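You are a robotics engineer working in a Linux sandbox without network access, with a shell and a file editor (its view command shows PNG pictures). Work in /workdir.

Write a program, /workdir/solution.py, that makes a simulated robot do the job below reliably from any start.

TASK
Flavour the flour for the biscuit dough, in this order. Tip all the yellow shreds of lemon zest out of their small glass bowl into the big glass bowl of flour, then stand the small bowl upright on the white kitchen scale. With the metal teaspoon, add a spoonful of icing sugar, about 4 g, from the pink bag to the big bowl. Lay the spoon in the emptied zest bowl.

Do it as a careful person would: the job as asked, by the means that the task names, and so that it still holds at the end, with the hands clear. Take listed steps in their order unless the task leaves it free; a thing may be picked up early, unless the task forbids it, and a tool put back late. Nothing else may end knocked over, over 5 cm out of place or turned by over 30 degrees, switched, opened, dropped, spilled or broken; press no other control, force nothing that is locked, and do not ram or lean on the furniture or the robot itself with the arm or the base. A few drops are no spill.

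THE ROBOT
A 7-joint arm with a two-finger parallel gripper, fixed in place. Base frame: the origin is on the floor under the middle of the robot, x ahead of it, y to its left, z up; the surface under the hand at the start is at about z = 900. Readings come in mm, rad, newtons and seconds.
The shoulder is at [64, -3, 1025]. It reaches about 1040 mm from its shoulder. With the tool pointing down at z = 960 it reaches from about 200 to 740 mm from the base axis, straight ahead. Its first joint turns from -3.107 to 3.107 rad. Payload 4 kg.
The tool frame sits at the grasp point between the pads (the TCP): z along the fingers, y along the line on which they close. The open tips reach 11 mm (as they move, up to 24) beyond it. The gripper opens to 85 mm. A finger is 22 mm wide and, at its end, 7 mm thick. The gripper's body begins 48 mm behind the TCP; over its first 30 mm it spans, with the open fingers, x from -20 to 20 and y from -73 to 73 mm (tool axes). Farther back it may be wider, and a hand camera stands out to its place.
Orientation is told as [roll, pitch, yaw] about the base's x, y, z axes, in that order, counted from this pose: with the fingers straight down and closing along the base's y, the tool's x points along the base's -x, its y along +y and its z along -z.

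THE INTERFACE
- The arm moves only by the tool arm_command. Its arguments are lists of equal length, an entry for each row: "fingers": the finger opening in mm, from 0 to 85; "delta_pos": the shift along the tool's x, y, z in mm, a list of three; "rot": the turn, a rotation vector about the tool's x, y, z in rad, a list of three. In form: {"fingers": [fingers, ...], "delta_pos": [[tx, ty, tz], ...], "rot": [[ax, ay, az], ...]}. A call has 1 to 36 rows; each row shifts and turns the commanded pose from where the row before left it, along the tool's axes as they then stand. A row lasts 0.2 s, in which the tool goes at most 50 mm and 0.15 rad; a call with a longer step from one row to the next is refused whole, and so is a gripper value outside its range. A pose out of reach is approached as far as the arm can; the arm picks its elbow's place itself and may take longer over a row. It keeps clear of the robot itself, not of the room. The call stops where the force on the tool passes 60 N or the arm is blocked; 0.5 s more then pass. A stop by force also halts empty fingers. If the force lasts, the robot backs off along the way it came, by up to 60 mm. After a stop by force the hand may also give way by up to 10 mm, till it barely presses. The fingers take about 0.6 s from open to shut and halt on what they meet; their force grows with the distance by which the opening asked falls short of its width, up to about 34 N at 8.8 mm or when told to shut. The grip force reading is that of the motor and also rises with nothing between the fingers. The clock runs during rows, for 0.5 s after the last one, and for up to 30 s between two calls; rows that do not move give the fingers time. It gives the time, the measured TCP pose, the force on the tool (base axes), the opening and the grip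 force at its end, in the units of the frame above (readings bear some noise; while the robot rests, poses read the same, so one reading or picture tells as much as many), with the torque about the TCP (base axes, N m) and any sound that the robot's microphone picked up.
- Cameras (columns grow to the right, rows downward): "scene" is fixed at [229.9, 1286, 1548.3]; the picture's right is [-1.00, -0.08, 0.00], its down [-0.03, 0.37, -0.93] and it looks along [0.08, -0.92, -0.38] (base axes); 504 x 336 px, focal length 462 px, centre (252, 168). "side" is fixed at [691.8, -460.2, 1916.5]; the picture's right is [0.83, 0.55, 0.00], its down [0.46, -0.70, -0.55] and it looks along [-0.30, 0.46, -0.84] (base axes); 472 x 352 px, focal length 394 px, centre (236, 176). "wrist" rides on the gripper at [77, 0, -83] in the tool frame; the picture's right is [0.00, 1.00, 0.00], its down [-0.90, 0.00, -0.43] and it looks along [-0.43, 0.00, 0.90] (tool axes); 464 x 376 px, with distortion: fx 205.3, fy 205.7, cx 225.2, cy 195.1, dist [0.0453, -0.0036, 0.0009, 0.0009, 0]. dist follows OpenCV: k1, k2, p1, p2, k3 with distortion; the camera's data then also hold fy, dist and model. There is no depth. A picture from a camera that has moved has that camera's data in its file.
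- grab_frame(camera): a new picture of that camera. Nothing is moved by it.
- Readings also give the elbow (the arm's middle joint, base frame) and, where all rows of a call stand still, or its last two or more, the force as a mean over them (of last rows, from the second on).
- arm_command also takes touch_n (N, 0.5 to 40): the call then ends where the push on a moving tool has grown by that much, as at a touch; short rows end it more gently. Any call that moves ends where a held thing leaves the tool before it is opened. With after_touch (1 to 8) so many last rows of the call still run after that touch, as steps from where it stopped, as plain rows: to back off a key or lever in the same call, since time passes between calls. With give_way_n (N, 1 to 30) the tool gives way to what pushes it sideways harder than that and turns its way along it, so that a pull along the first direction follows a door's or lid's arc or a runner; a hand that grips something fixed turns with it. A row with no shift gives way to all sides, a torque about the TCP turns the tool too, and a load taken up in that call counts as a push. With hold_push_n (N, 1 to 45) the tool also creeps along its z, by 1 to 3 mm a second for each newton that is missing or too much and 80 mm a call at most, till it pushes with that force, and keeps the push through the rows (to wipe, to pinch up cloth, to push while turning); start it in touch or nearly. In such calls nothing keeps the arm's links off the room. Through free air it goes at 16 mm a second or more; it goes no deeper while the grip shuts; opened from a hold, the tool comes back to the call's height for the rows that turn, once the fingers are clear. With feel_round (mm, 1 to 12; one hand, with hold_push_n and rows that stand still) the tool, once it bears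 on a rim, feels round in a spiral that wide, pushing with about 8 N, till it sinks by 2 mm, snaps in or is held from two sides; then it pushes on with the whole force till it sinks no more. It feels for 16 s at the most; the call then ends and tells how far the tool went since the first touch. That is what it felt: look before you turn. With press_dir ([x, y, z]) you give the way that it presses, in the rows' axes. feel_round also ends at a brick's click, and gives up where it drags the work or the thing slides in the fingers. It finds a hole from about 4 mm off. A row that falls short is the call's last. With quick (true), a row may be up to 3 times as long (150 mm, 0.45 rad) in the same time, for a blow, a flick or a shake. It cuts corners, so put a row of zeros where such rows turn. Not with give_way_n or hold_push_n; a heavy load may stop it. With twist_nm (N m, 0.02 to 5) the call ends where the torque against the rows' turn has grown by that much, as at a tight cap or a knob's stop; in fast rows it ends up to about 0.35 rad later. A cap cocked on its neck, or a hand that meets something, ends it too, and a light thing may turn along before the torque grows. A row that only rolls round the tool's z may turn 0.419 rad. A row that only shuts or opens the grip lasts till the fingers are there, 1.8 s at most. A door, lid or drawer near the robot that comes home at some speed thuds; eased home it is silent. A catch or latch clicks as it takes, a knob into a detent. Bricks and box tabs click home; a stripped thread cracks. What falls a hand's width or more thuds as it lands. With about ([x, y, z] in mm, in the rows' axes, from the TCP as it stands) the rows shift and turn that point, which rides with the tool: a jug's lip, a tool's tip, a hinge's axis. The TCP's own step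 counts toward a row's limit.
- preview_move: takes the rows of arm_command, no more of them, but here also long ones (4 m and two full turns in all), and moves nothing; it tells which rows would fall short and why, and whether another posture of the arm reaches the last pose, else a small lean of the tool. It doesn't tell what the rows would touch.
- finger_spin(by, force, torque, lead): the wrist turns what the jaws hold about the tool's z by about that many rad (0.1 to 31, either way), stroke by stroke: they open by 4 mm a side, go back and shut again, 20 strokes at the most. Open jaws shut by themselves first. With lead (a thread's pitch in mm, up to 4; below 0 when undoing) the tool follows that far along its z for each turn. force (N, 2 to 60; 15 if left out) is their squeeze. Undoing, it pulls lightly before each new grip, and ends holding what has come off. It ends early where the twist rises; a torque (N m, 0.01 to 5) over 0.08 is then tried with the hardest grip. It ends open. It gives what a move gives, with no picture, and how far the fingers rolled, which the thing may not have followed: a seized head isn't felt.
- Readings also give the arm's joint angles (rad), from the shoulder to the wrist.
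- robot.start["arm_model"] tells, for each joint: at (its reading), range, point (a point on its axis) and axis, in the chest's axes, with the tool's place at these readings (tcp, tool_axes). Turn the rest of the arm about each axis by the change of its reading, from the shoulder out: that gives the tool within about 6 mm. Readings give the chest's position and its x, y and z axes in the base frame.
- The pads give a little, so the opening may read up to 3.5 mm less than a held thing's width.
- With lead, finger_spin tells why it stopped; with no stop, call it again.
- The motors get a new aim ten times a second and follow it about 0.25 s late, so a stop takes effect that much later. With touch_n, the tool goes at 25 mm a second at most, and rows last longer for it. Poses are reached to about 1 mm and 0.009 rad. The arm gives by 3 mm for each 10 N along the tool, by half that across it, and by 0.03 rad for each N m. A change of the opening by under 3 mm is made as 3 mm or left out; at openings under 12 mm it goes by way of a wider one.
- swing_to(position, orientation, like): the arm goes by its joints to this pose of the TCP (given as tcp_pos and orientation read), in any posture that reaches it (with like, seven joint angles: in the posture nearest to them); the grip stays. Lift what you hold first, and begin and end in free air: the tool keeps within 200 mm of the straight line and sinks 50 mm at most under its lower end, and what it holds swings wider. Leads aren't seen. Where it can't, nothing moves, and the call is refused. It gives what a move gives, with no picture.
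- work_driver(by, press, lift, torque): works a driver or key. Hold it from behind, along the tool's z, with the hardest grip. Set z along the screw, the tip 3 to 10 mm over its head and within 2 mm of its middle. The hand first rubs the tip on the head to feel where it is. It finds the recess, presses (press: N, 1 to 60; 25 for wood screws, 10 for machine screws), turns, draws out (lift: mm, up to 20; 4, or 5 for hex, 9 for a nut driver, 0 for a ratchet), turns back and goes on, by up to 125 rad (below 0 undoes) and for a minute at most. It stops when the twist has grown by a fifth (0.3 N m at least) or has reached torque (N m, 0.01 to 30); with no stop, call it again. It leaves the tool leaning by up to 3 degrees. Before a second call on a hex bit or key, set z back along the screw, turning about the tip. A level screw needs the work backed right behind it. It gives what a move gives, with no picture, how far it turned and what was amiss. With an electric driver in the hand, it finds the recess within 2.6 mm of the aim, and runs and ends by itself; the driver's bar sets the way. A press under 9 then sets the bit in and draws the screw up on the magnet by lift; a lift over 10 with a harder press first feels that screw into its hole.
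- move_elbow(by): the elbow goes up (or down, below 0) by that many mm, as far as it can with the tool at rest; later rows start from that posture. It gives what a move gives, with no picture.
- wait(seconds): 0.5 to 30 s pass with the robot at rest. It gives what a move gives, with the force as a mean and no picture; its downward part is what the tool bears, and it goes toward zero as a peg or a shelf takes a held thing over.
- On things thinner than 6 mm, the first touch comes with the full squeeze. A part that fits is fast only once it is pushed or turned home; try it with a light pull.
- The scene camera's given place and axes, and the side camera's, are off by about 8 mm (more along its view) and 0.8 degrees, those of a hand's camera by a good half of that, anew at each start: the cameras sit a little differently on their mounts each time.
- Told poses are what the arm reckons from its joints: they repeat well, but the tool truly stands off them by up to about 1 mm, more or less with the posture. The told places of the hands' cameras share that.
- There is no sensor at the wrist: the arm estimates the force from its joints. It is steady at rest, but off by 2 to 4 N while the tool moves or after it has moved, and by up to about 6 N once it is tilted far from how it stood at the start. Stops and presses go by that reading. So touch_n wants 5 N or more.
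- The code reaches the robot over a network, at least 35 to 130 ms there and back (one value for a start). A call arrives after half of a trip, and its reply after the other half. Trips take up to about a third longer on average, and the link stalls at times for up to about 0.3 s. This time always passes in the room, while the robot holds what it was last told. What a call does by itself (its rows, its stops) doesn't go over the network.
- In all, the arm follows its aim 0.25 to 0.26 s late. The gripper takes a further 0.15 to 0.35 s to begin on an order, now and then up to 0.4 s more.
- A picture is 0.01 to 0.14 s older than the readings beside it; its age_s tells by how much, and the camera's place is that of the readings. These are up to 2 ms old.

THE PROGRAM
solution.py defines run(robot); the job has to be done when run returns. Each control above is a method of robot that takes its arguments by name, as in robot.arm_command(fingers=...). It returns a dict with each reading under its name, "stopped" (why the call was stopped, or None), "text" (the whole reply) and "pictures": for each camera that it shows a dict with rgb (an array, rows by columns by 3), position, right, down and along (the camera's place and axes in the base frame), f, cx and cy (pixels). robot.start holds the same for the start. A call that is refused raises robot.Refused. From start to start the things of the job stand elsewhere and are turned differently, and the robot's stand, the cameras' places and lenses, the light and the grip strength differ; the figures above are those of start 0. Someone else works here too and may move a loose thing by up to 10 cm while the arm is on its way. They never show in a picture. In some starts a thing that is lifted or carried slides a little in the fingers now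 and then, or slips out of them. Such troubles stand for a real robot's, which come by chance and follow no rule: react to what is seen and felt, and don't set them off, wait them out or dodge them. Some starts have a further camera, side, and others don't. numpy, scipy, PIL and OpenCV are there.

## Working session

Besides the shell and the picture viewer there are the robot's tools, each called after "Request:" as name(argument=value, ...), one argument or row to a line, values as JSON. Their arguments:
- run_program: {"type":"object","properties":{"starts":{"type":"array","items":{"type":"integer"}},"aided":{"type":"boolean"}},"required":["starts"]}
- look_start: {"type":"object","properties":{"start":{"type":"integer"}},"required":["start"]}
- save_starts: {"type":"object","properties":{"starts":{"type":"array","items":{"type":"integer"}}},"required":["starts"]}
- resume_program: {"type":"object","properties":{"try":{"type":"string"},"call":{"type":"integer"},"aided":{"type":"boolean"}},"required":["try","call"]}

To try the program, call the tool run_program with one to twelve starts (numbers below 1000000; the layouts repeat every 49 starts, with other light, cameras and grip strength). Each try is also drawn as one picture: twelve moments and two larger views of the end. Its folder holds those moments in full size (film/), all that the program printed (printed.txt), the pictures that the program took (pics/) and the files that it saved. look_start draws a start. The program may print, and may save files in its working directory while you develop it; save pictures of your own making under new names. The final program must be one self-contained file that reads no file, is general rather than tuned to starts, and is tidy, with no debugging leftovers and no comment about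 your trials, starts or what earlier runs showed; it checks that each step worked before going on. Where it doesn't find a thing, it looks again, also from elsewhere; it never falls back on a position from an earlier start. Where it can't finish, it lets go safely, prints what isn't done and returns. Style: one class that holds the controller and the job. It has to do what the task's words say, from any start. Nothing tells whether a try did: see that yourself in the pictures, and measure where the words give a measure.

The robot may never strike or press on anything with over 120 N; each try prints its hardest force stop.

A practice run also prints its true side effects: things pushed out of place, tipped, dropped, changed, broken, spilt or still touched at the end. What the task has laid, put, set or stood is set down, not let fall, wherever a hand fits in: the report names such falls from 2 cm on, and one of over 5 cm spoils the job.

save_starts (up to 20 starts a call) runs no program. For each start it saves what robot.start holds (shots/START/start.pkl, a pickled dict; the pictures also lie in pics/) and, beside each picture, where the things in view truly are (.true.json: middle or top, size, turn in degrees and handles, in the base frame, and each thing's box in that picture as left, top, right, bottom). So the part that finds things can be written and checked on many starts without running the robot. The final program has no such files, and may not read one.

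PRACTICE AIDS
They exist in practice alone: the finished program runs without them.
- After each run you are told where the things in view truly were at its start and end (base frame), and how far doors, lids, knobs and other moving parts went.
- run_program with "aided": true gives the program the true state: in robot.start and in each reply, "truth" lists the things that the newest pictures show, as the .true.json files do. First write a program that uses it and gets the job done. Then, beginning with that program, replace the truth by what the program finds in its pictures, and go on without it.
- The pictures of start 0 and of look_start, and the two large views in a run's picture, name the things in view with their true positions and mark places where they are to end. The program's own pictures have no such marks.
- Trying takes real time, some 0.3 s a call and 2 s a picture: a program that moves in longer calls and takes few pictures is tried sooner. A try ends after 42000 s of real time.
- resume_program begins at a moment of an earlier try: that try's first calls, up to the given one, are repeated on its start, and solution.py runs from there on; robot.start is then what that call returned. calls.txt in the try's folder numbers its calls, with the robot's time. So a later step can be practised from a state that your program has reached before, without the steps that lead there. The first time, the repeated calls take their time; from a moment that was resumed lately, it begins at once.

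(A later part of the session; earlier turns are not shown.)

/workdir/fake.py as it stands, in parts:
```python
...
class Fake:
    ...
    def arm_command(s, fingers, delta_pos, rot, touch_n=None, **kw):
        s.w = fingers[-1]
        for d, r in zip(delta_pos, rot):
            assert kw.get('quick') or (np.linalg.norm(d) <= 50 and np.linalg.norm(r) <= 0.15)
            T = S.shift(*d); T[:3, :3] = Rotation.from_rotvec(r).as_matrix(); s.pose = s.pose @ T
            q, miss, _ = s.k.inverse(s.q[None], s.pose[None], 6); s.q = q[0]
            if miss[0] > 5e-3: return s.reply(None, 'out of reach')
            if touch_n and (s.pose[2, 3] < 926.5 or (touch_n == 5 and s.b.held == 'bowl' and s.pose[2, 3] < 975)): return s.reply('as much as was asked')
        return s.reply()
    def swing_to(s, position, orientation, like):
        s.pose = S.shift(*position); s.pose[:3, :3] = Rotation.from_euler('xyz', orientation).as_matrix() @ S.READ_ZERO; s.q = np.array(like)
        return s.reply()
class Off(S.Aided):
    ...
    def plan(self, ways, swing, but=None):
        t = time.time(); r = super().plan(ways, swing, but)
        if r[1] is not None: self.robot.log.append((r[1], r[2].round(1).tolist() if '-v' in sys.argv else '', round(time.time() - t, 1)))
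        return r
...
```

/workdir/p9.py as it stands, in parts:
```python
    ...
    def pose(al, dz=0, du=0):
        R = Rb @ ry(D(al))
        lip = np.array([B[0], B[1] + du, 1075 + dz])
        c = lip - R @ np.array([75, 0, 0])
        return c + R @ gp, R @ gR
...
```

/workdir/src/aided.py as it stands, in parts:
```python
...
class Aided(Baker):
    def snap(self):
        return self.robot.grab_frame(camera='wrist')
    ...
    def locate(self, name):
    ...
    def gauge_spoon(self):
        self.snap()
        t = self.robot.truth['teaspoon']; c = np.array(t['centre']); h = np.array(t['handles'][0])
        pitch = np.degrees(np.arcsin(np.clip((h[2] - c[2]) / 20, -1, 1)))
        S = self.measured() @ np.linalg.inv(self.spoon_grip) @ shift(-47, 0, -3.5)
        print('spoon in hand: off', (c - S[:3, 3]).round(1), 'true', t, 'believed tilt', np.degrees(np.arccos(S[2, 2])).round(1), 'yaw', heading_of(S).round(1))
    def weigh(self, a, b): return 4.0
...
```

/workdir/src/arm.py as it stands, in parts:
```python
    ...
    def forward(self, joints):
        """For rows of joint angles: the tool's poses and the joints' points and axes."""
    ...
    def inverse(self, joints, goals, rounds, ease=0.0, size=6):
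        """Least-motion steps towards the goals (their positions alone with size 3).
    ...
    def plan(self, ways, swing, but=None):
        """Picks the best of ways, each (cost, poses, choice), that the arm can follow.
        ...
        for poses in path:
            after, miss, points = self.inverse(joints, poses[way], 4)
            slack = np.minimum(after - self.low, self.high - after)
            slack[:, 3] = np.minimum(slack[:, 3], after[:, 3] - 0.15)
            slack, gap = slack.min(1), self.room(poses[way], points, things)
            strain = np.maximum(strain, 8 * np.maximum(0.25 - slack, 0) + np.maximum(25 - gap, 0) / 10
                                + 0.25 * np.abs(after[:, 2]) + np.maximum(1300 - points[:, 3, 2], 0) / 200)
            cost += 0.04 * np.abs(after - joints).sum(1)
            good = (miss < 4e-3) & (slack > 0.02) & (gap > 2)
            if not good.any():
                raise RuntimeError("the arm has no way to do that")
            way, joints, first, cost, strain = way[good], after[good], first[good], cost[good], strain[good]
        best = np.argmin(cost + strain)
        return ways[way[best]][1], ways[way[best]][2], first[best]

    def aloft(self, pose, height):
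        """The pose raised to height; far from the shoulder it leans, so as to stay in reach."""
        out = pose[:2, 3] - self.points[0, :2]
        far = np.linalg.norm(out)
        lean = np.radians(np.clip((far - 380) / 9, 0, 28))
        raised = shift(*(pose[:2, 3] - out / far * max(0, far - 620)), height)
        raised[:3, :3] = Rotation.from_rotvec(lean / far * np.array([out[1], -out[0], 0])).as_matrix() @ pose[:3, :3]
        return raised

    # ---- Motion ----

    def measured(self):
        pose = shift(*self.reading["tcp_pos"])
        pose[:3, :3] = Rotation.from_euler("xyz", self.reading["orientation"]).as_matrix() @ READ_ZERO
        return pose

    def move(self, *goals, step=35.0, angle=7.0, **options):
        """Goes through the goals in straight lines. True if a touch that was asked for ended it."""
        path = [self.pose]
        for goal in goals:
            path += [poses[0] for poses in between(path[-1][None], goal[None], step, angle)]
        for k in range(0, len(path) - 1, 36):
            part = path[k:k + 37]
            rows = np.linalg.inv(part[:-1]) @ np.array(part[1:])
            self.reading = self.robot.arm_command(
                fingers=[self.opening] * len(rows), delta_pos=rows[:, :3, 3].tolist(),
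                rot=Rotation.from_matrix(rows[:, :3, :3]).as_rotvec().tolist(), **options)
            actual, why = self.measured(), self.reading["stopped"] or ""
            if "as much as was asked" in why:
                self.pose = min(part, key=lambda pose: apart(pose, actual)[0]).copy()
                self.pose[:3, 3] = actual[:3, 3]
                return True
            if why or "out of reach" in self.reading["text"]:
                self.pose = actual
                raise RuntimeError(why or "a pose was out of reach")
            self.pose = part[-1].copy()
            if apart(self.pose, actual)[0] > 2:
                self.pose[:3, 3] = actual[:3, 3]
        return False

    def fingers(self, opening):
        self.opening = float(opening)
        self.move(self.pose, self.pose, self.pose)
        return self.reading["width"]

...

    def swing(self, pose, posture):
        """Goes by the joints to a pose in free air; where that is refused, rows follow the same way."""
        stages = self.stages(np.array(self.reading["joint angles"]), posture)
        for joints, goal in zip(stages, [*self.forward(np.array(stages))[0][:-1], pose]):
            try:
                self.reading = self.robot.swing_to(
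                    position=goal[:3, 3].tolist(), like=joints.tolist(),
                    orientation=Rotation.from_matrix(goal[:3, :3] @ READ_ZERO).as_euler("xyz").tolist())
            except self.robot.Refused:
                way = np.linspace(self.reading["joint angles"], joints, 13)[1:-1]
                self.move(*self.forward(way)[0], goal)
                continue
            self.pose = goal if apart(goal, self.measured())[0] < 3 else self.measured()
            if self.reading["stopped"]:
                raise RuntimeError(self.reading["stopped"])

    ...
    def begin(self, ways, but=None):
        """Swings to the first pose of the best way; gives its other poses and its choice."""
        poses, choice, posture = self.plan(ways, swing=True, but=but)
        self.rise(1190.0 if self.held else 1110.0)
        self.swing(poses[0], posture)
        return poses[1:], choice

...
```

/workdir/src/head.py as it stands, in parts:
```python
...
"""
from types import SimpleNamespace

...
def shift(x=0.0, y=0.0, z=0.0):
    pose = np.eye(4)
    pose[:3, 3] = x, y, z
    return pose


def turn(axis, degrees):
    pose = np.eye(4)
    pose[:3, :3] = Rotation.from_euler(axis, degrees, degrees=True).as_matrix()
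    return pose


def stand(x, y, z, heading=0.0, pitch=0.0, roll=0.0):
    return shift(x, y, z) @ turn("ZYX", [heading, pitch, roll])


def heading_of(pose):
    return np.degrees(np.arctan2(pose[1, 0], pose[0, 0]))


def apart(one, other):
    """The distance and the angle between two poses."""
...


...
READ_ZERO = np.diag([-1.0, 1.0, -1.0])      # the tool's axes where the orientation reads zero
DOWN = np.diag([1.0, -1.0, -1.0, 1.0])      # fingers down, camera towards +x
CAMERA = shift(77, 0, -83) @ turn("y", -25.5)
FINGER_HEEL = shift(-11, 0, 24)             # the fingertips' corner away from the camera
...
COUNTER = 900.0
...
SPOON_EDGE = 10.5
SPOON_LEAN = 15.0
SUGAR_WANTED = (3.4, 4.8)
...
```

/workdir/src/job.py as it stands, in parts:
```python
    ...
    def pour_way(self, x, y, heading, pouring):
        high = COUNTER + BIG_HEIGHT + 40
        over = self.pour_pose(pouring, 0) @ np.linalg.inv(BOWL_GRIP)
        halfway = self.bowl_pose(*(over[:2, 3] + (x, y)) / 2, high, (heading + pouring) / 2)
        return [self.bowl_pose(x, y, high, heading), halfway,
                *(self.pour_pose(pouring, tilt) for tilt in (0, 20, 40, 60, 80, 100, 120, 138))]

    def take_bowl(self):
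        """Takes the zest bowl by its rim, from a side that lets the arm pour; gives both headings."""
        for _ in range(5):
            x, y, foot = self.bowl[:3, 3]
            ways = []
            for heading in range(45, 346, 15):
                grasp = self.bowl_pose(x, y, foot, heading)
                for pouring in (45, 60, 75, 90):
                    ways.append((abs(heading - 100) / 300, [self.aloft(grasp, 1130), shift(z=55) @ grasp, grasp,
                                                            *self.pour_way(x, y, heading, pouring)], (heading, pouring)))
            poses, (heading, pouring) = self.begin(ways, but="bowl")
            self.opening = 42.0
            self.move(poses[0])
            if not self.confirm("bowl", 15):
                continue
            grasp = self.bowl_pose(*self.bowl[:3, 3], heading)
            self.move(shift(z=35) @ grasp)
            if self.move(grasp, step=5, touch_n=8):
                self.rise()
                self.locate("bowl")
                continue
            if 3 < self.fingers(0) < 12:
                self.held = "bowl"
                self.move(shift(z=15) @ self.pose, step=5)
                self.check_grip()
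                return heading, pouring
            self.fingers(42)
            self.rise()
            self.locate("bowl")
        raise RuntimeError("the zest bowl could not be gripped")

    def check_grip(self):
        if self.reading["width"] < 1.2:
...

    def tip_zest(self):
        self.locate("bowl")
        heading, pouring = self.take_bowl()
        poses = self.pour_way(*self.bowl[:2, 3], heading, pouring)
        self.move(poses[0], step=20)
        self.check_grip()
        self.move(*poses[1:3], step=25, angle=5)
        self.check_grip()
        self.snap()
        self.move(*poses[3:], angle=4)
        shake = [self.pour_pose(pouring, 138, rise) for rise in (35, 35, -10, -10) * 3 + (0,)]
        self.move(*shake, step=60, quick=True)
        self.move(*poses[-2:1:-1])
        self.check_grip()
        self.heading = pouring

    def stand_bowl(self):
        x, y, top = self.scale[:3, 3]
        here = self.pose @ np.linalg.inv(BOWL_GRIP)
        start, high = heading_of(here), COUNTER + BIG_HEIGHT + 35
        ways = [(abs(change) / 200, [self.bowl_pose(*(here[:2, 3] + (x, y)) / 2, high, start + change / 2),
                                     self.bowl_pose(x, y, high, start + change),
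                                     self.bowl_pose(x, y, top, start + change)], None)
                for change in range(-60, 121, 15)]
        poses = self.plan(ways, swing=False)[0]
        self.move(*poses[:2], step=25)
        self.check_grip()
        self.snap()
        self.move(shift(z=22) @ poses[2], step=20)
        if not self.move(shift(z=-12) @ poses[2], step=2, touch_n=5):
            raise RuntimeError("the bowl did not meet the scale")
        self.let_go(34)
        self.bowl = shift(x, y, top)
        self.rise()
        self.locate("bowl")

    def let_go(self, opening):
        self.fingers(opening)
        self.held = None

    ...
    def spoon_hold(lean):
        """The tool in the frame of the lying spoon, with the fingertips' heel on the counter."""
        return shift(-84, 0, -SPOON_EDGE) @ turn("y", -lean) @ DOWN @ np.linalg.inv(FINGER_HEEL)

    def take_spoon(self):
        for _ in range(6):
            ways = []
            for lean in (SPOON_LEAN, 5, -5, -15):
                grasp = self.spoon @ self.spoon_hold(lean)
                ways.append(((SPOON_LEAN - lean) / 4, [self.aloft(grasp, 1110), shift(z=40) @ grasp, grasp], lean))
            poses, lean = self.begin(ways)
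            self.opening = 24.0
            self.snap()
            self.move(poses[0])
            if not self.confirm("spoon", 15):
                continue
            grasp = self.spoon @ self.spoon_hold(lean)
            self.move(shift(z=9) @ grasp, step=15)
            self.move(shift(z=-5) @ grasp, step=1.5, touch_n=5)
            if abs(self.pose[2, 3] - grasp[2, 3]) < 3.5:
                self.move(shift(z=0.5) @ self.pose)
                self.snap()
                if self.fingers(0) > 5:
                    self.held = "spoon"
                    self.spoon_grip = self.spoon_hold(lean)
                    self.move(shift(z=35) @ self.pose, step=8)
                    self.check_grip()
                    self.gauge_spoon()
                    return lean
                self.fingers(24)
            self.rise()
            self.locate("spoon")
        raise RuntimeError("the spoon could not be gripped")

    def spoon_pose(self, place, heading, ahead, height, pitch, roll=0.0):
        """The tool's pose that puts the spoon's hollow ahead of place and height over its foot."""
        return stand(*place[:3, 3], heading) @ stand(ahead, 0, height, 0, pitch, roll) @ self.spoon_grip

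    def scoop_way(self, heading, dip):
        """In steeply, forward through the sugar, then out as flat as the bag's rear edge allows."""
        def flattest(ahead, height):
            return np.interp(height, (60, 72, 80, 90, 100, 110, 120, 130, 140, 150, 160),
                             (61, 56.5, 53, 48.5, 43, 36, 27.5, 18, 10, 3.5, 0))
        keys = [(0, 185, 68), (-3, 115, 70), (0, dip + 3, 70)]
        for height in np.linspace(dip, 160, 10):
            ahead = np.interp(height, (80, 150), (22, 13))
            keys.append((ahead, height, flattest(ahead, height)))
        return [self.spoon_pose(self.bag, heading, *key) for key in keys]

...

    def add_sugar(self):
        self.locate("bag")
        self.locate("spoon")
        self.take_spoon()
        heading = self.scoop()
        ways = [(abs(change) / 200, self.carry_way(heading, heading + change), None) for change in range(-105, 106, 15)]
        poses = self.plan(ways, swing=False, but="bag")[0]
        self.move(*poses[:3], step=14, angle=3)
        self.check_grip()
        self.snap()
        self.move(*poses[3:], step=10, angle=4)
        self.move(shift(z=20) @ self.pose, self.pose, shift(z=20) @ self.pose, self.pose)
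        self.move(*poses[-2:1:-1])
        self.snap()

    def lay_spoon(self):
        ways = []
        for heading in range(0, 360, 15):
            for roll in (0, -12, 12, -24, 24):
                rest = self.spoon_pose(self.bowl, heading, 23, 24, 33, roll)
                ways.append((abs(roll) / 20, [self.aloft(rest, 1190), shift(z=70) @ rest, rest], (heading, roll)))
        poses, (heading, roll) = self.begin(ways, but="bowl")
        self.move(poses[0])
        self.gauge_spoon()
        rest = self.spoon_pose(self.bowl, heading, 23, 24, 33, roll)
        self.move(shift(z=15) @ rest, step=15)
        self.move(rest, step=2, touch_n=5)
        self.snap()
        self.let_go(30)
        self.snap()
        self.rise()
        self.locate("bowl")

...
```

```bash
cd /workdir && python3 - <<'EOF'
import re
s=open('src/job.py').read()
a=s.index('    def scoop_way'); b=s.index('    def add_sugar')
s=s[:a]+'''    def scoop_way(self, heading, level, dip):
        """In steeply, forward through the sugar, then out as flat as the bag's rear edge allows."""
        keys = [(0, 185, 68), (-3, 115, 70), (0, dip + 3, 70)]
        for height in np.linspace(dip, 155, 9):
            pitch = np.interp(height, (60, 80, 100, 110, 140, 155), (61, 53, 43, 36, 10, 2))
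            keys.append((np.interp(height, (80, 155), (22, 10)), height, max(pitch, level)))
        return [self.spoon_pose(self.bag, heading, *key) for key in keys]

    def carry_way(self, heading, level, tipping):
        middle = shift(*(self.bag[:3, 3] + self.big[:3, 3]) / 2)
        return [self.spoon_pose(self.bag, heading, 8, 175, level),
                self.spoon_pose(middle, (heading + tipping) / 2, 0, 175, level),
                *(self.spoon_pose(self.big, tipping, 0, height, pitch)
                  for height, pitch in ((165, level), (135, 30), (122, 50), (122, 76)))]

    def scoop(self):
        ways = []
        for side, skew, level in product((0, 180), (0, -10, 10, -20, 20), (5, 15, 25)):
            heading = heading_of(self.bag) + side + skew
            scoop = [self.spoon_pose(self.bag, heading, 0, 250, 40), *self.scoop_way(heading, level, self.dip)]
            ways += [(abs(skew) / 15 + level / 30 + abs(change) / 200,
                      scoop + self.carry_way(heading, level, heading + change), (side + skew, level))
                     for change in (-60, 0, 60)]
        offset, level = self.begin(ways, but="bag")[1]
        self.gauge_spoon()
        heading = heading_of(self.bag) + offset
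        for _ in range(8):
            poses = self.scoop_way(heading, level, self.dip)
            self.move(shift(z=25) @ poses[-1], poses[-1], step=20)
            empty = self.snap()
            self.move(poses[0], step=20)
            self.move(poses[1], step=15, angle=4)
            self.move(*poses[2:], step=5, angle=2.5)
            self.check_grip()
            grams = self.weigh(empty, self.snap())
            if SUGAR_WANTED[0] <= grams <= SUGAR_WANTED[1]:
                return heading, level
        raise RuntimeError("no fitting spoonful came out of the bag")

'''+s[b:]
s=s.replace("heading = self.scoop()","heading, level = self.scoop()").replace("self.carry_way(heading, heading + change), None) for change in range(-105, 106, 15)]","self.carry_way(heading, level, heading + change), None)\n                for change in range(-105, 106, 15)]")
open('src/job.py','w').write(s)
s=open('src/head.py').read()
s=s.replace("from types import","from itertools import product\nfrom types import")
open('src/head.py','w').write(s)
EOF
cat src/head.py src/arm.py src/job.py src/aided.py > solution.py; time python3 fake.py -v 1 3 4 7 8 11 12 14 15 18 20 26 29 32 43 | cut -c1-330
```

```text
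1 ok [((90, 75), [0.2, -0.2, 0.2, 1.9, -0.5, 1.3, -1.3], 0.4), (15.0, [0.8, 0.5, -0.1, 1.0, 0.1, 1.6, -2.8], 0.0), ((180, 25), [-0.4, 0.3, 0.6, 1.1, -0.4, 1.4, -2.7], 0.3), ((210, 0), [0.1, 0.2, 0.1, 1.4, -0.3, 0.7, -2.6], 0.3)]
3 FAIL a pose was out of reach ['tip_zest', 'move'] [((45, 90), [0.0, -0.4, -0.5, 2.0, -0.2, 1.0, -2.8], 0.3)] [ 0.82  0.57 -0.15  2.36  0.89  2.04 -2.84]
4 ok [((90, 90), [-0.1, -0.0, -0.1, 1.8, -0.6, 1.3, -1.3], 0.4), (15.0, [0.3, 0.5, -0.4, 1.0, 0.1, 1.7, 2.8], 0.0), ((180, 25), [-1.1, 0.7, -1.3, 0.8, 1.0, 1.6, 2.7], 0.3), ((135, -12), [0.2, 0.2, 0.0, 1.5, 0.3, 0.6, 2.1], 0.3)]
7 FAIL the arm has no way to do that ['add_sugar', 'scoop', 'begin', 'plan', 'plan'] [((105, 90), [0.0, 0.1, -0.1, 1.7, -0.6, 1.2, -1.2], 0.6), (-5, [1.0, 0.3, 0.3, 1.4, -0.2, 0.8, -2.8], 0.0)] [ 0.92  0.87  0.26  0.8  -0.22  1.41 -2.8 ]
8 ok [((120, 75), [-0.1, 0.1, -0.1, 1.7, -0.6, 1.5, -0.9], 0.6), (15.0, [0.9, 0.6, -0.0, 0.9, 0.1, 1.5, -2.8], 0.0), ((0, 15), [-0.7, 0.6, -0.3, 0.6, 0.6, 1.8, 2.1], 0.4), ((165, 0), [0.2, 0.2, 0.1, 1.4, 0.2, 0.7, 2.6], 0.3)]
11 ok [((105, 75), [-0.2, -0.1, 0.1, 1.9, -0.6, 1.5, -1.0], 0.5), (15.0, [0.4, 0.3, -0.0, 1.3, -0.3, 1.4, 1.9], 0.0), ((0, 25), [-0.8, 0.4, 0.1, 1.0, -0.2, 1.4, -2.6], 0.3), ((225, 0), [-0.1, 0.3, -0.0, 1.4, -0.4, 0.8, -2.1], 0.2)]
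12 ok [((105, 75), [-0.1, -0.0, 0.2, 1.7, -0.5, 1.5, -0.8], 0.4), (15.0, [0.8, 0.1, 0.2, 1.6, -0.3, 1.0, 1.0], 0.0), ((180, 25), [-0.8, 0.6, -0.4, 0.6, 0.6, 1.7, 2.3], 0.3), ((135, 0), [0.3, 0.3, 0.1, 1.3, 0.4, 0.9, 2.0], 0.2)]
14 ok [((105, 75), [-0.2, -0.1, 0.2, 1.8, -0.5, 1.6, -0.8], 0.4), (15.0, [0.2, 0.4, -0.1, 1.3, -0.3, 1.3, 2.0], 0.0), ((0, 25), [-0.8, 0.4, 0.2, 1.0, -0.3, 1.4, -2.7], 0.3), ((210, 0), [0.0, 0.2, 0.0, 1.4, -0.3, 0.7, -2.4], 0.2)]
15 FAIL a pose was out of reach ['add_sugar', 'scoop', 'begin', 'rise', 'move'] [((120, 90), [1.7, -0.7, 0.9, 1.9, 0.1, 1.4, -1.8], 0.4), (15.0, [0.3, 0.6, -0.9, 1.0, 0.4, 1.7, 2.8], 0.0), ((0, 15), [-0.7, 0.3, 0.1, 1.1, -0.3, 1.4, -2.6], 0.3)] [ 0.4   0.55 -0.88  0.82  0.38  2.04  2.81]
18 ok [((120, 75), [0.1, -0.1, 0.2, 1.8, -0.5, 1.6, -0.8], 0.5), (15.0, [0.7, 0.1, -0.0, 1.7, -0.0, 1.0, 0.1], 0.0), ((10, 15), [-0.7, 0.2, 0.2, 1.2, -0.2, 1.4, -2.7], 0.3), ((210, 0), [0.0, 0.2, -0.1, 1.4, -0.2, 0.7, -2.6], 0.2)]
20 FAIL the arm has no way to do that ['add_sugar', 'scoop', 'begin', 'plan', 'plan'] [((90, 75), [0.2, -0.2, 0.2, 1.9, -0.5, 1.3, -1.3], 0.3), (-5, [0.9, 0.4, -0.0, 1.4, 0.1, 0.9, 2.3], 0.0)] [ 0.91  1.   -0.01  0.51  0.07  1.57  2.39]
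26 ok [((135, 90), [1.7, -0.7, 1.0, 1.8, 0.1, 1.5, -1.5], 0.5), (15.0, [1.0, 0.5, 0.1, 1.0, 0.1, 1.6, -2.7], 0.0), ((0, 15), [-0.7, 0.3, 0.0, 1.1, 0.2, 1.4, 2.8], 0.3), ((165, 0), [0.2, 0.2, -0.0, 1.4, 0.3, 0.7, 2.5], 0.3)]
29 ok [((90, 75), [0.2, -0.2, 0.2, 1.9, -0.5, 1.3, -1.3], 0.4), (15.0, [1.2, 0.6, 0.9, 0.9, -0.5, 1.7, -2.8], 0.0), ((0, 15), [-0.7, 0.4, -0.1, 0.9, 0.2, 1.4, 2.8], 0.3), ((165, 0), [0.2, 0.2, -0.0, 1.4, 0.3, 0.7, 2.5], 0.2)]
32 ok [((90, 75), [-0.4, -0.0, -0.0, 1.8, -0.6, 1.4, -1.1], 0.4), (15.0, [1.0, 0.5, 0.1, 1.0, 0.2, 1.4, -2.4], 0.0), ((10, 25), [-0.6, 0.7, -0.2, 0.3, 0.6, 1.9, 2.2], 0.2), ((165, 0), [0.2, 0.2, 0.1, 1.4, 0.2, 0.7, 2.6], 0.2)]
43 ok [((105, 75), [-0.1, -0.0, 0.2, 1.7, -0.5, 1.5, -0.9], 0.4), (15.0, [1.0, 0.1, 0.0, 1.6, 0.1, 0.8, -0.2], 0.0), ((0, 25), [-0.7, 0.6, 0.3, 0.7, -0.6, 1.7, -2.1], 0.3), ((225, 0), [-0.0, 0.3, -0.0, 1.4, -0.4, 0.8, -2.1], 0.2)]
real	0m27.112s
user	0m26.914s
sys	0m0.277s
```

```bash
cd /workdir && python3 - <<'EOF'
s=open('src/arm.py').read()
a=s.index('    def aloft'); b=s.index('    # ---- Motion')
s=s[:a]+s[b:]
a=s.index('    def swing(self'); 
s=s[:a]+'''    def climb(self, joints, height):
        """Postures that raise the tool straight to height, letting it lean as suits the joints."""
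        x, y, z = self.forward(joints[None])[0][0, :3, 3]
        postures = [joints]
        for level in np.linspace(z, max(z, height), int(max(0, height - z) // 25) + 1)[1:]:
            postures.append(self.inverse(postures[-1][None], shift(x, y, level)[None], 4, ease=0.05, size=3)[0][0])
        return np.array(postures)

    def rise(self, height):
        self.move(*self.forward(self.climb(np.array(self.reading["joint angles"]), height))[0][1:])

    def swing(self, joints, goal):
        """Goes by the joints to a pose in free air; where that is refused, rows follow the same way."""
        try:
            self.reading = self.robot.swing_to(
                position=goal[:3, 3].tolist(), like=joints.tolist(),
                orientation=Rotation.from_matrix(goal[:3, :3] @ READ_ZERO).as_euler("xyz").tolist())
        except self.robot.Refused:
            self.move(*self.forward(np.linspace(self.reading["joint angles"], joints, 13)[1:-1])[0], goal)
            return
        self.pose = goal if apart(goal, self.measured())[0] < 3 else self.measured()
        if self.reading["stopped"]:
            raise RuntimeError(self.reading["stopped"])

    def begin(self, ways, but=None):
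        """Goes over everything to the first pose of the best way; gives that way's choice."""
        poses, choice, posture = self.plan(ways, swing=True, but=but)
        height = COUNTER + (300 if self.held else 220)
        self.rise(height)
        descent = self.climb(posture, height)[::-1]
        goals = [*self.forward(descent)[0][:-1], poses[0]]
        stages = self.stages(np.array(self.reading["joint angles"]), descent[0])
        for joints, goal in zip(stages, [*self.forward(np.array(stages))[0][:-1], goals[0]]):
            self.swing(joints, goal)
        self.move(*goals[1:])
        return choice

    def look_from(self, x, y, z, yaws=range(-90, 91, 30), leans=(0, 12)):
        """A picture from the camera at that place, looking down; yaws count from the way outward."""
        outward = np.degrees(np.arctan2(y, x))
        self.begin([(lean / 20, [stand(x, y, z, outward + yaw, lean) @ DOWN @ np.linalg.inv(CAMERA)], None)
                    for yaw, lean in product(yaws, leans)])
        return self.snap()

'''
s=s.replace("(slack > 0.02)","(slack > 0.06)")
open('src/arm.py','w').write(s)

s=open('src/job.py').read()
s=s.replace("""                for pouring in (45, 60, 75, 90):
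                    ways.append((abs(heading - 100) / 300, [self.aloft(grasp, 1130), shift(z=55) @ grasp, grasp,
                                                            *self.pour_way(x, y, heading, pouring)], (heading, pouring)))
            poses, (heading, pouring) = self.begin(ways, but="bowl")
            self.opening = 42.0
            self.move(poses[0])
""","""                for pouring in range(45, 136, 15):
                    poses = [shift(z=60) @ grasp, grasp, *self.pour_way(x, y, heading, pouring)]
                    ways.append((abs(heading - 100) / 300, poses, (heading, pouring)))
            self.fingers(42)
            heading, pouring = self.begin(ways, but="bowl")
""")
s=s.replace("""step=5, touch_n=8):
                self.rise()""","""step=5, touch_n=8):
                self.withdraw(40)""").replace("""            self.fingers(42)
            self.rise()""","""            self.fingers(42)
            self.withdraw(55)""").replace("""        self.bowl = shift(x, y, top)
        self.rise()""","""        self.bowl = shift(x, y, top)
        self.withdraw(55)""").replace("""    def let_go(""","""    def withdraw(self, height):
        self.move(shift(z=height) @ self.pose, step=12)

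    def let_go(""")
s=s.replace("""            for lean in (SPOON_LEAN, 5, -5, -15):""","""            for lean in (SPOON_LEAN, 0, -15):""").replace("[self.aloft(grasp, 1110), shift(z=40) @ grasp, grasp], lean))","[shift(z=45) @ grasp, grasp], lean))").replace("""            poses, lean = self.begin(ways)
            self.opening = 24.0
            self.snap()
            self.move(poses[0])
""","""            self.fingers(24)
            lean = self.begin(ways)
""").replace("""                self.fingers(24)
            self.rise()""","""                self.fingers(24)
            self.withdraw(35)""")
s=s.replace('offset, level = self.begin(ways, but="bag")[1]','offset, level = self.begin(ways, but="bag")')
s=s.replace("[self.aloft(rest, 1190), shift(z=70) @ rest, rest]","[shift(z=75) @ rest, rest]").replace("""        poses, (heading, roll) = self.begin(ways, but="bowl")
        self.move(poses[0])
""","""        heading, roll = self.begin(ways, but="bowl")
""").replace("""        self.snap()
        self.rise()""","""        self.snap()
        self.withdraw(65)""")
s=s.replace("""        self.take_spoon()
        heading, level""","""        if self.take_spoon() != SPOON_LEAN:
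            self.set_spoon_down()
            self.take_spoon()
        heading, level""")
s=s.replace("""    def spoon_pose(""","""    def set_spoon_down(self):
        \"\"\"Lays the spoon where the zest bowl stood, turned so that it is easy to take again.\"\"\"
        ways = []
        for heading in range(0, 360, 30):
            spoon = self.spare_place @ stand(0, 0, SPOON_EDGE, heading) @ shift(40)
            rest = spoon @ self.spoon_grip
            ways.append((0, [shift(z=45) @ rest, rest, spoon @ self.spoon_hold(SPOON_LEAN)], spoon))
        self.spoon = self.begin(ways)
        self.move(shift(z=10) @ self.spoon @ self.spoon_grip, step=15)
        self.move(shift(z=-1) @ self.spoon @ self.spoon_grip, step=1.5, touch_n=5)
        self.let_go(24)
        self.withdraw(40)

    def spoon_pose(""")
s=s.replace("""        self.locate("bowl")
        heading, pouring""","""        self.locate("bowl")
        self.spare_place = self.bowl
        heading, pouring""")
s=s.replace("for tilt in (0, 20, 40, 60, 80, 100, 120, 138))]","for tilt in (0, 20, 40, 60, 80, 100, 120, 136))]").replace("pouring, 138, rise","pouring, 136, rise").replace("        self.heading = pouring\n","")
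open('src/job.py','w').write(s)
s=open('src/arm.py').read()
s=s.replace('''        """Goes through the goals in straight lines. True if a touch that was asked for ended it."""
''','''        """Goes through the goals in straight lines. True if a touch that was asked for ended it."""
''')
open('src/arm.py','w').write(s)
EOF
cat src/head.py src/arm.py src/job.py src/aided.py > solution.py; (python3 fake.py $(seq 0 24) | cut -c1-230 > /tmp/a.txt &  python3 fake.py $(seq 25 48) | cut -c1-230 > /tmp/b.txt; wait); cat /tmp/a.txt /tmp/b.txt | sed "s/, '', [0-9.]*//g"
```

```text
0 ok [((105, 75)), (15.0), ((180, 5)), ((135, 0))]
1 ok [((90, 75)), (15.0), ((180, 25)), ((210, 0))]
2 ok [((60, 75)), (15.0), ((180, 5)), ((150, 0))]
3 ok [((90, 75)), (15.0), ((180, 5)), ((150, 0))]
4 ok [((90, 90)), (15.0), ((180, 25)), ((135, -12))]
5 ok [((120, 90)), (15.0), ((180, 15)), ((150, 0))]
6 ok [((120, 75)), (15.0), ((0, 15)), ((240, 0))]
7 ok [((105, 90)), (0), (array([[-6.29320391e-01,  7.77145961e-01,  0.00000000e+00,
         4.62827184e+02],
       [-7.77145961e-01, -6.29320391e-01,  0.00000000e+00,
         1.94914162e+02],
       [ 0.00000000e+00,  0.00000000e+00,  1.00000000e+00,
         9.10500000e+02],
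       [ 0.00000000e+00,  0.00000000e+00,  0.00000000e+00,
         1.00000000e+00]])), (15.0), ((0, 25)), ((255, 12))]
8 ok [((120, 75)), (15.0), ((0, 15)), ((120, -12))]
9 ok [((135, 75)), (15.0), ((180, 5)), ((135, 0))]
10 ok [((90, 90)), (15.0), ((200, 5)), ((210, 0))]
11 ok [((135, 75)), (15.0), ((0, 25)), ((210, 0))]
12 ok [((105, 75)), (15.0), ((180, 25)), ((135, 0))]
13 ok [((120, 75)), (15.0), ((-10, 5)), ((210, 0))]
14 ok [((105, 75)), (15.0), ((0, 25)), ((225, 0))]
15 ok [((120, 90)), (15.0), ((0, 15)), ((210, 0))]
16 ok [((120, 90)), (15.0), ((180, 15)), ((255, 12))]
17 ok [((75, 75)), (15.0), ((0, 5)), ((150, 0))]
18 ok [((135, 90)), (15.0), ((10, 15)), ((210, 0))]
19 ok [((120, 90)), (15.0), ((180, 5)), ((240, 0))]
20 FAIL the spoon could not be gripped ['add_sugar', 'take_spoon'] [((90, 75)), (-15), (-15), (-15), (-15), (-15), (-15)] [ 0.73  0.63  0.04  1.02 -0.46  1.36  1.3 ]
21 ok [((120, 90)), (0), (array([[-9.96194698e-01, -8.71557427e-02,  0.00000000e+00,
         3.49152212e+02],
       [ 8.71557427e-02, -9.96194698e-01,  0.00000000e+00,
         2.32486230e+02],
       [ 0.00000000e+00,  0.00000000e+00,  1.00000000e+00,
         9.10500000e+02],
       [ 0.00000000e+00,  0.00000000e+00,  0.00000000e+00,
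         1.00000000e+00]])), (15.0), ((10, 5)), ((240, 0))]
22 ok [((120, 90)), (15.0), ((0, 5)), ((240, 0))]
23 ok [((90, 75)), (0), (array([[-8.66025404e-01, -5.00000000e-01,  0.00000000e+00,
         4.05358984e+02],
       [ 5.00000000e-01, -8.66025404e-01,  0.00000000e+00,
         1.50000000e+02],
       [ 0.00000000e+00,  0.00000000e+00,  1.00000000e+00,
         9.10500000e+02],
       [ 0.00000000e+00,  0.00000000e+00,  0.00000000e+00,
         1.00000000e+00]])), (15.0), ((0, 5)), ((240, 0))]
24 ok [((90, 90)), (15.0), ((180, 5)), ((150, 0))]
25 ok [((105, 90)), (0), (array([[-4.06736643e-01,  9.13545458e-01,  0.00000000e+00,
         3.56730534e+02],
       [-9.13545458e-01, -4.06736643e-01,  0.00000000e+00,
         6.64581817e+01],
       [ 0.00000000e+00,  0.00000000e+00,  1.00000000e+00,
         9.10500000e+02],
       [ 0.00000000e+00,  0.00000000e+00,  0.00000000e+00,
         1.00000000e+00]])), (15.0), ((180, 5)), ((135, 0))]
26 ok [((135, 75)), (15.0), ((0, 15)), ((150, 0))]
27 ok [((120, 90)), (15.0), ((0, 15)), ((135, -12))]
28 ok [((120, 90)), (15.0), ((0, 5)), ((210, 0))]
29 ok [((90, 75)), (15.0), ((0, 15)), ((150, 0))]
30 ok [((105, 90)), (15.0), ((0, 5)), ((150, 0))]
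31 ok [((105, 75)), (15.0), ((0, 15)), ((210, 0))]
32 ok [((75, 75)), (15.0), ((10, 25)), ((120, -12))]
33 ok [((135, 75)), (15.0), ((0, 15)), ((210, 0))]
34 ok [((135, 75)), (15.0), ((180, 5)), ((240, 0))]
35 ok [((90, 90)), (15.0), ((0, 5)), ((210, 0))]
36 ok [((105, 75)), (15.0), ((180, 5)), ((120, -12))]
37 ok [((105, 60)), (15.0), ((0, 5)), ((135, 0))]
38 ok [((105, 90)), (15.0), ((-20, 5)), ((135, 0))]
39 ok [((105, 60)), (15.0), ((180, 5)), ((135, 0))]
40 ok [((120, 75)), (15.0), ((0, 5)), ((240, 0))]
41 ok [((90, 75)), (15.0), ((180, 5)), ((240, 0))]
42 ok [((135, 75)), (15.0), ((180, 5)), ((150, 0))]
43 ok [((105, 75)), (15.0), ((0, 25)), ((225, 0))]
44 ok [((105, 90)), (15.0), ((0, 15)), ((210, 0))]
45 ok [((90, 60)), (0), (array([[-2.24951054e-01,  9.74370065e-01,  0.00000000e+00,
         3.64001958e+02],
       [-9.74370065e-01, -2.24951054e-01,  0.00000000e+00,
         1.49025197e+02],
       [ 0.00000000e+00,  0.00000000e+00,  1.00000000e+00,
         9.10500000e+02],
       [ 0.00000000e+00,  0.00000000e+00,  0.00000000e+00,
         1.00000000e+00]])), (15.0), ((180, 5)), ((210, 0))]
46 ok [((90, 90)), (15.0), ((0, 5)), ((210, 0))]
47 ok [((90, 60)), (15.0), ((170, 15)), ((150, 0))]
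48 ok [((105, 90)), (0), (array([[-5.00000000e-01,  8.66025404e-01,  0.00000000e+00,
         4.20000000e+02],
       [-8.66025404e-01, -5.00000000e-01,  0.00000000e+00,
         1.45358984e+02],
       [ 0.00000000e+00,  0.00000000e+00,  1.00000000e+00,
         9.10500000e+02],
       [ 0.00000000e+00,  0.00000000e+00,  0.00000000e+00,
         1.00000000e+00]])), (15.0), ((180, 5)), ((240, 0))]
```

```bash
cd /workdir && python3 - <<'EOF'
s=open('src/job.py').read()
s=s.replace('''        """The tool in the frame of the lying spoon, with the fingertips' heel on the counter."""
        return shift(-84, 0, -SPOON_EDGE) @ turn("y", -lean) @ DOWN @ np.linalg.inv(FINGER_HEEL)''','''        """The tool in the frame of the lying spoon, with the fingertips just on the counter."""
        heel = shift(-84, 0, max(0, -22 * np.sin(np.radians(lean))) - SPOON_EDGE)
        return heel @ turn("y", -lean) @ DOWN @ np.linalg.inv(FINGER_HEEL)''')
s=s.replace('''        for heading in range(0, 360, 30):
            spoon = self.spare_place @ stand(0, 0, SPOON_EDGE, heading) @ shift(40)''','''        for heading in (-105, -90, -75, 75, 90, 105):
            spoon = stand(*self.spare_place[:2, 3], COUNTER + SPOON_EDGE, heading) @ shift(47)''')
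open('src/job.py','w').write(s)
s=open('fake.py').read()
s=s.replace("s.pose[2, 3] < 926.5","min((s.pose@[11,0,24,1])[2],(s.pose@[-11,0,24,1])[2]) < 900.3").replace("if r[1] is not None:","if r[1] is not None and not isinstance(r[1], np.ndarray):")
open('fake.py','w').write(s)
EOF
cat src/head.py src/arm.py src/job.py src/aided.py > solution.py; python3 fake.py 20 7
```

```text
20 ok [((90, 75), '', 0.5), (-15, '', 0.0), (15.0, '', 0.0), ((180, 15), '', 0.3), ((210, 0), '', 0.2)]
7 ok [((105, 90), '', 0.7), (0, '', 0.0), (15.0, '', 0.0), ((0, 25), '', 0.3), ((255, 12), '', 0.2)]
```

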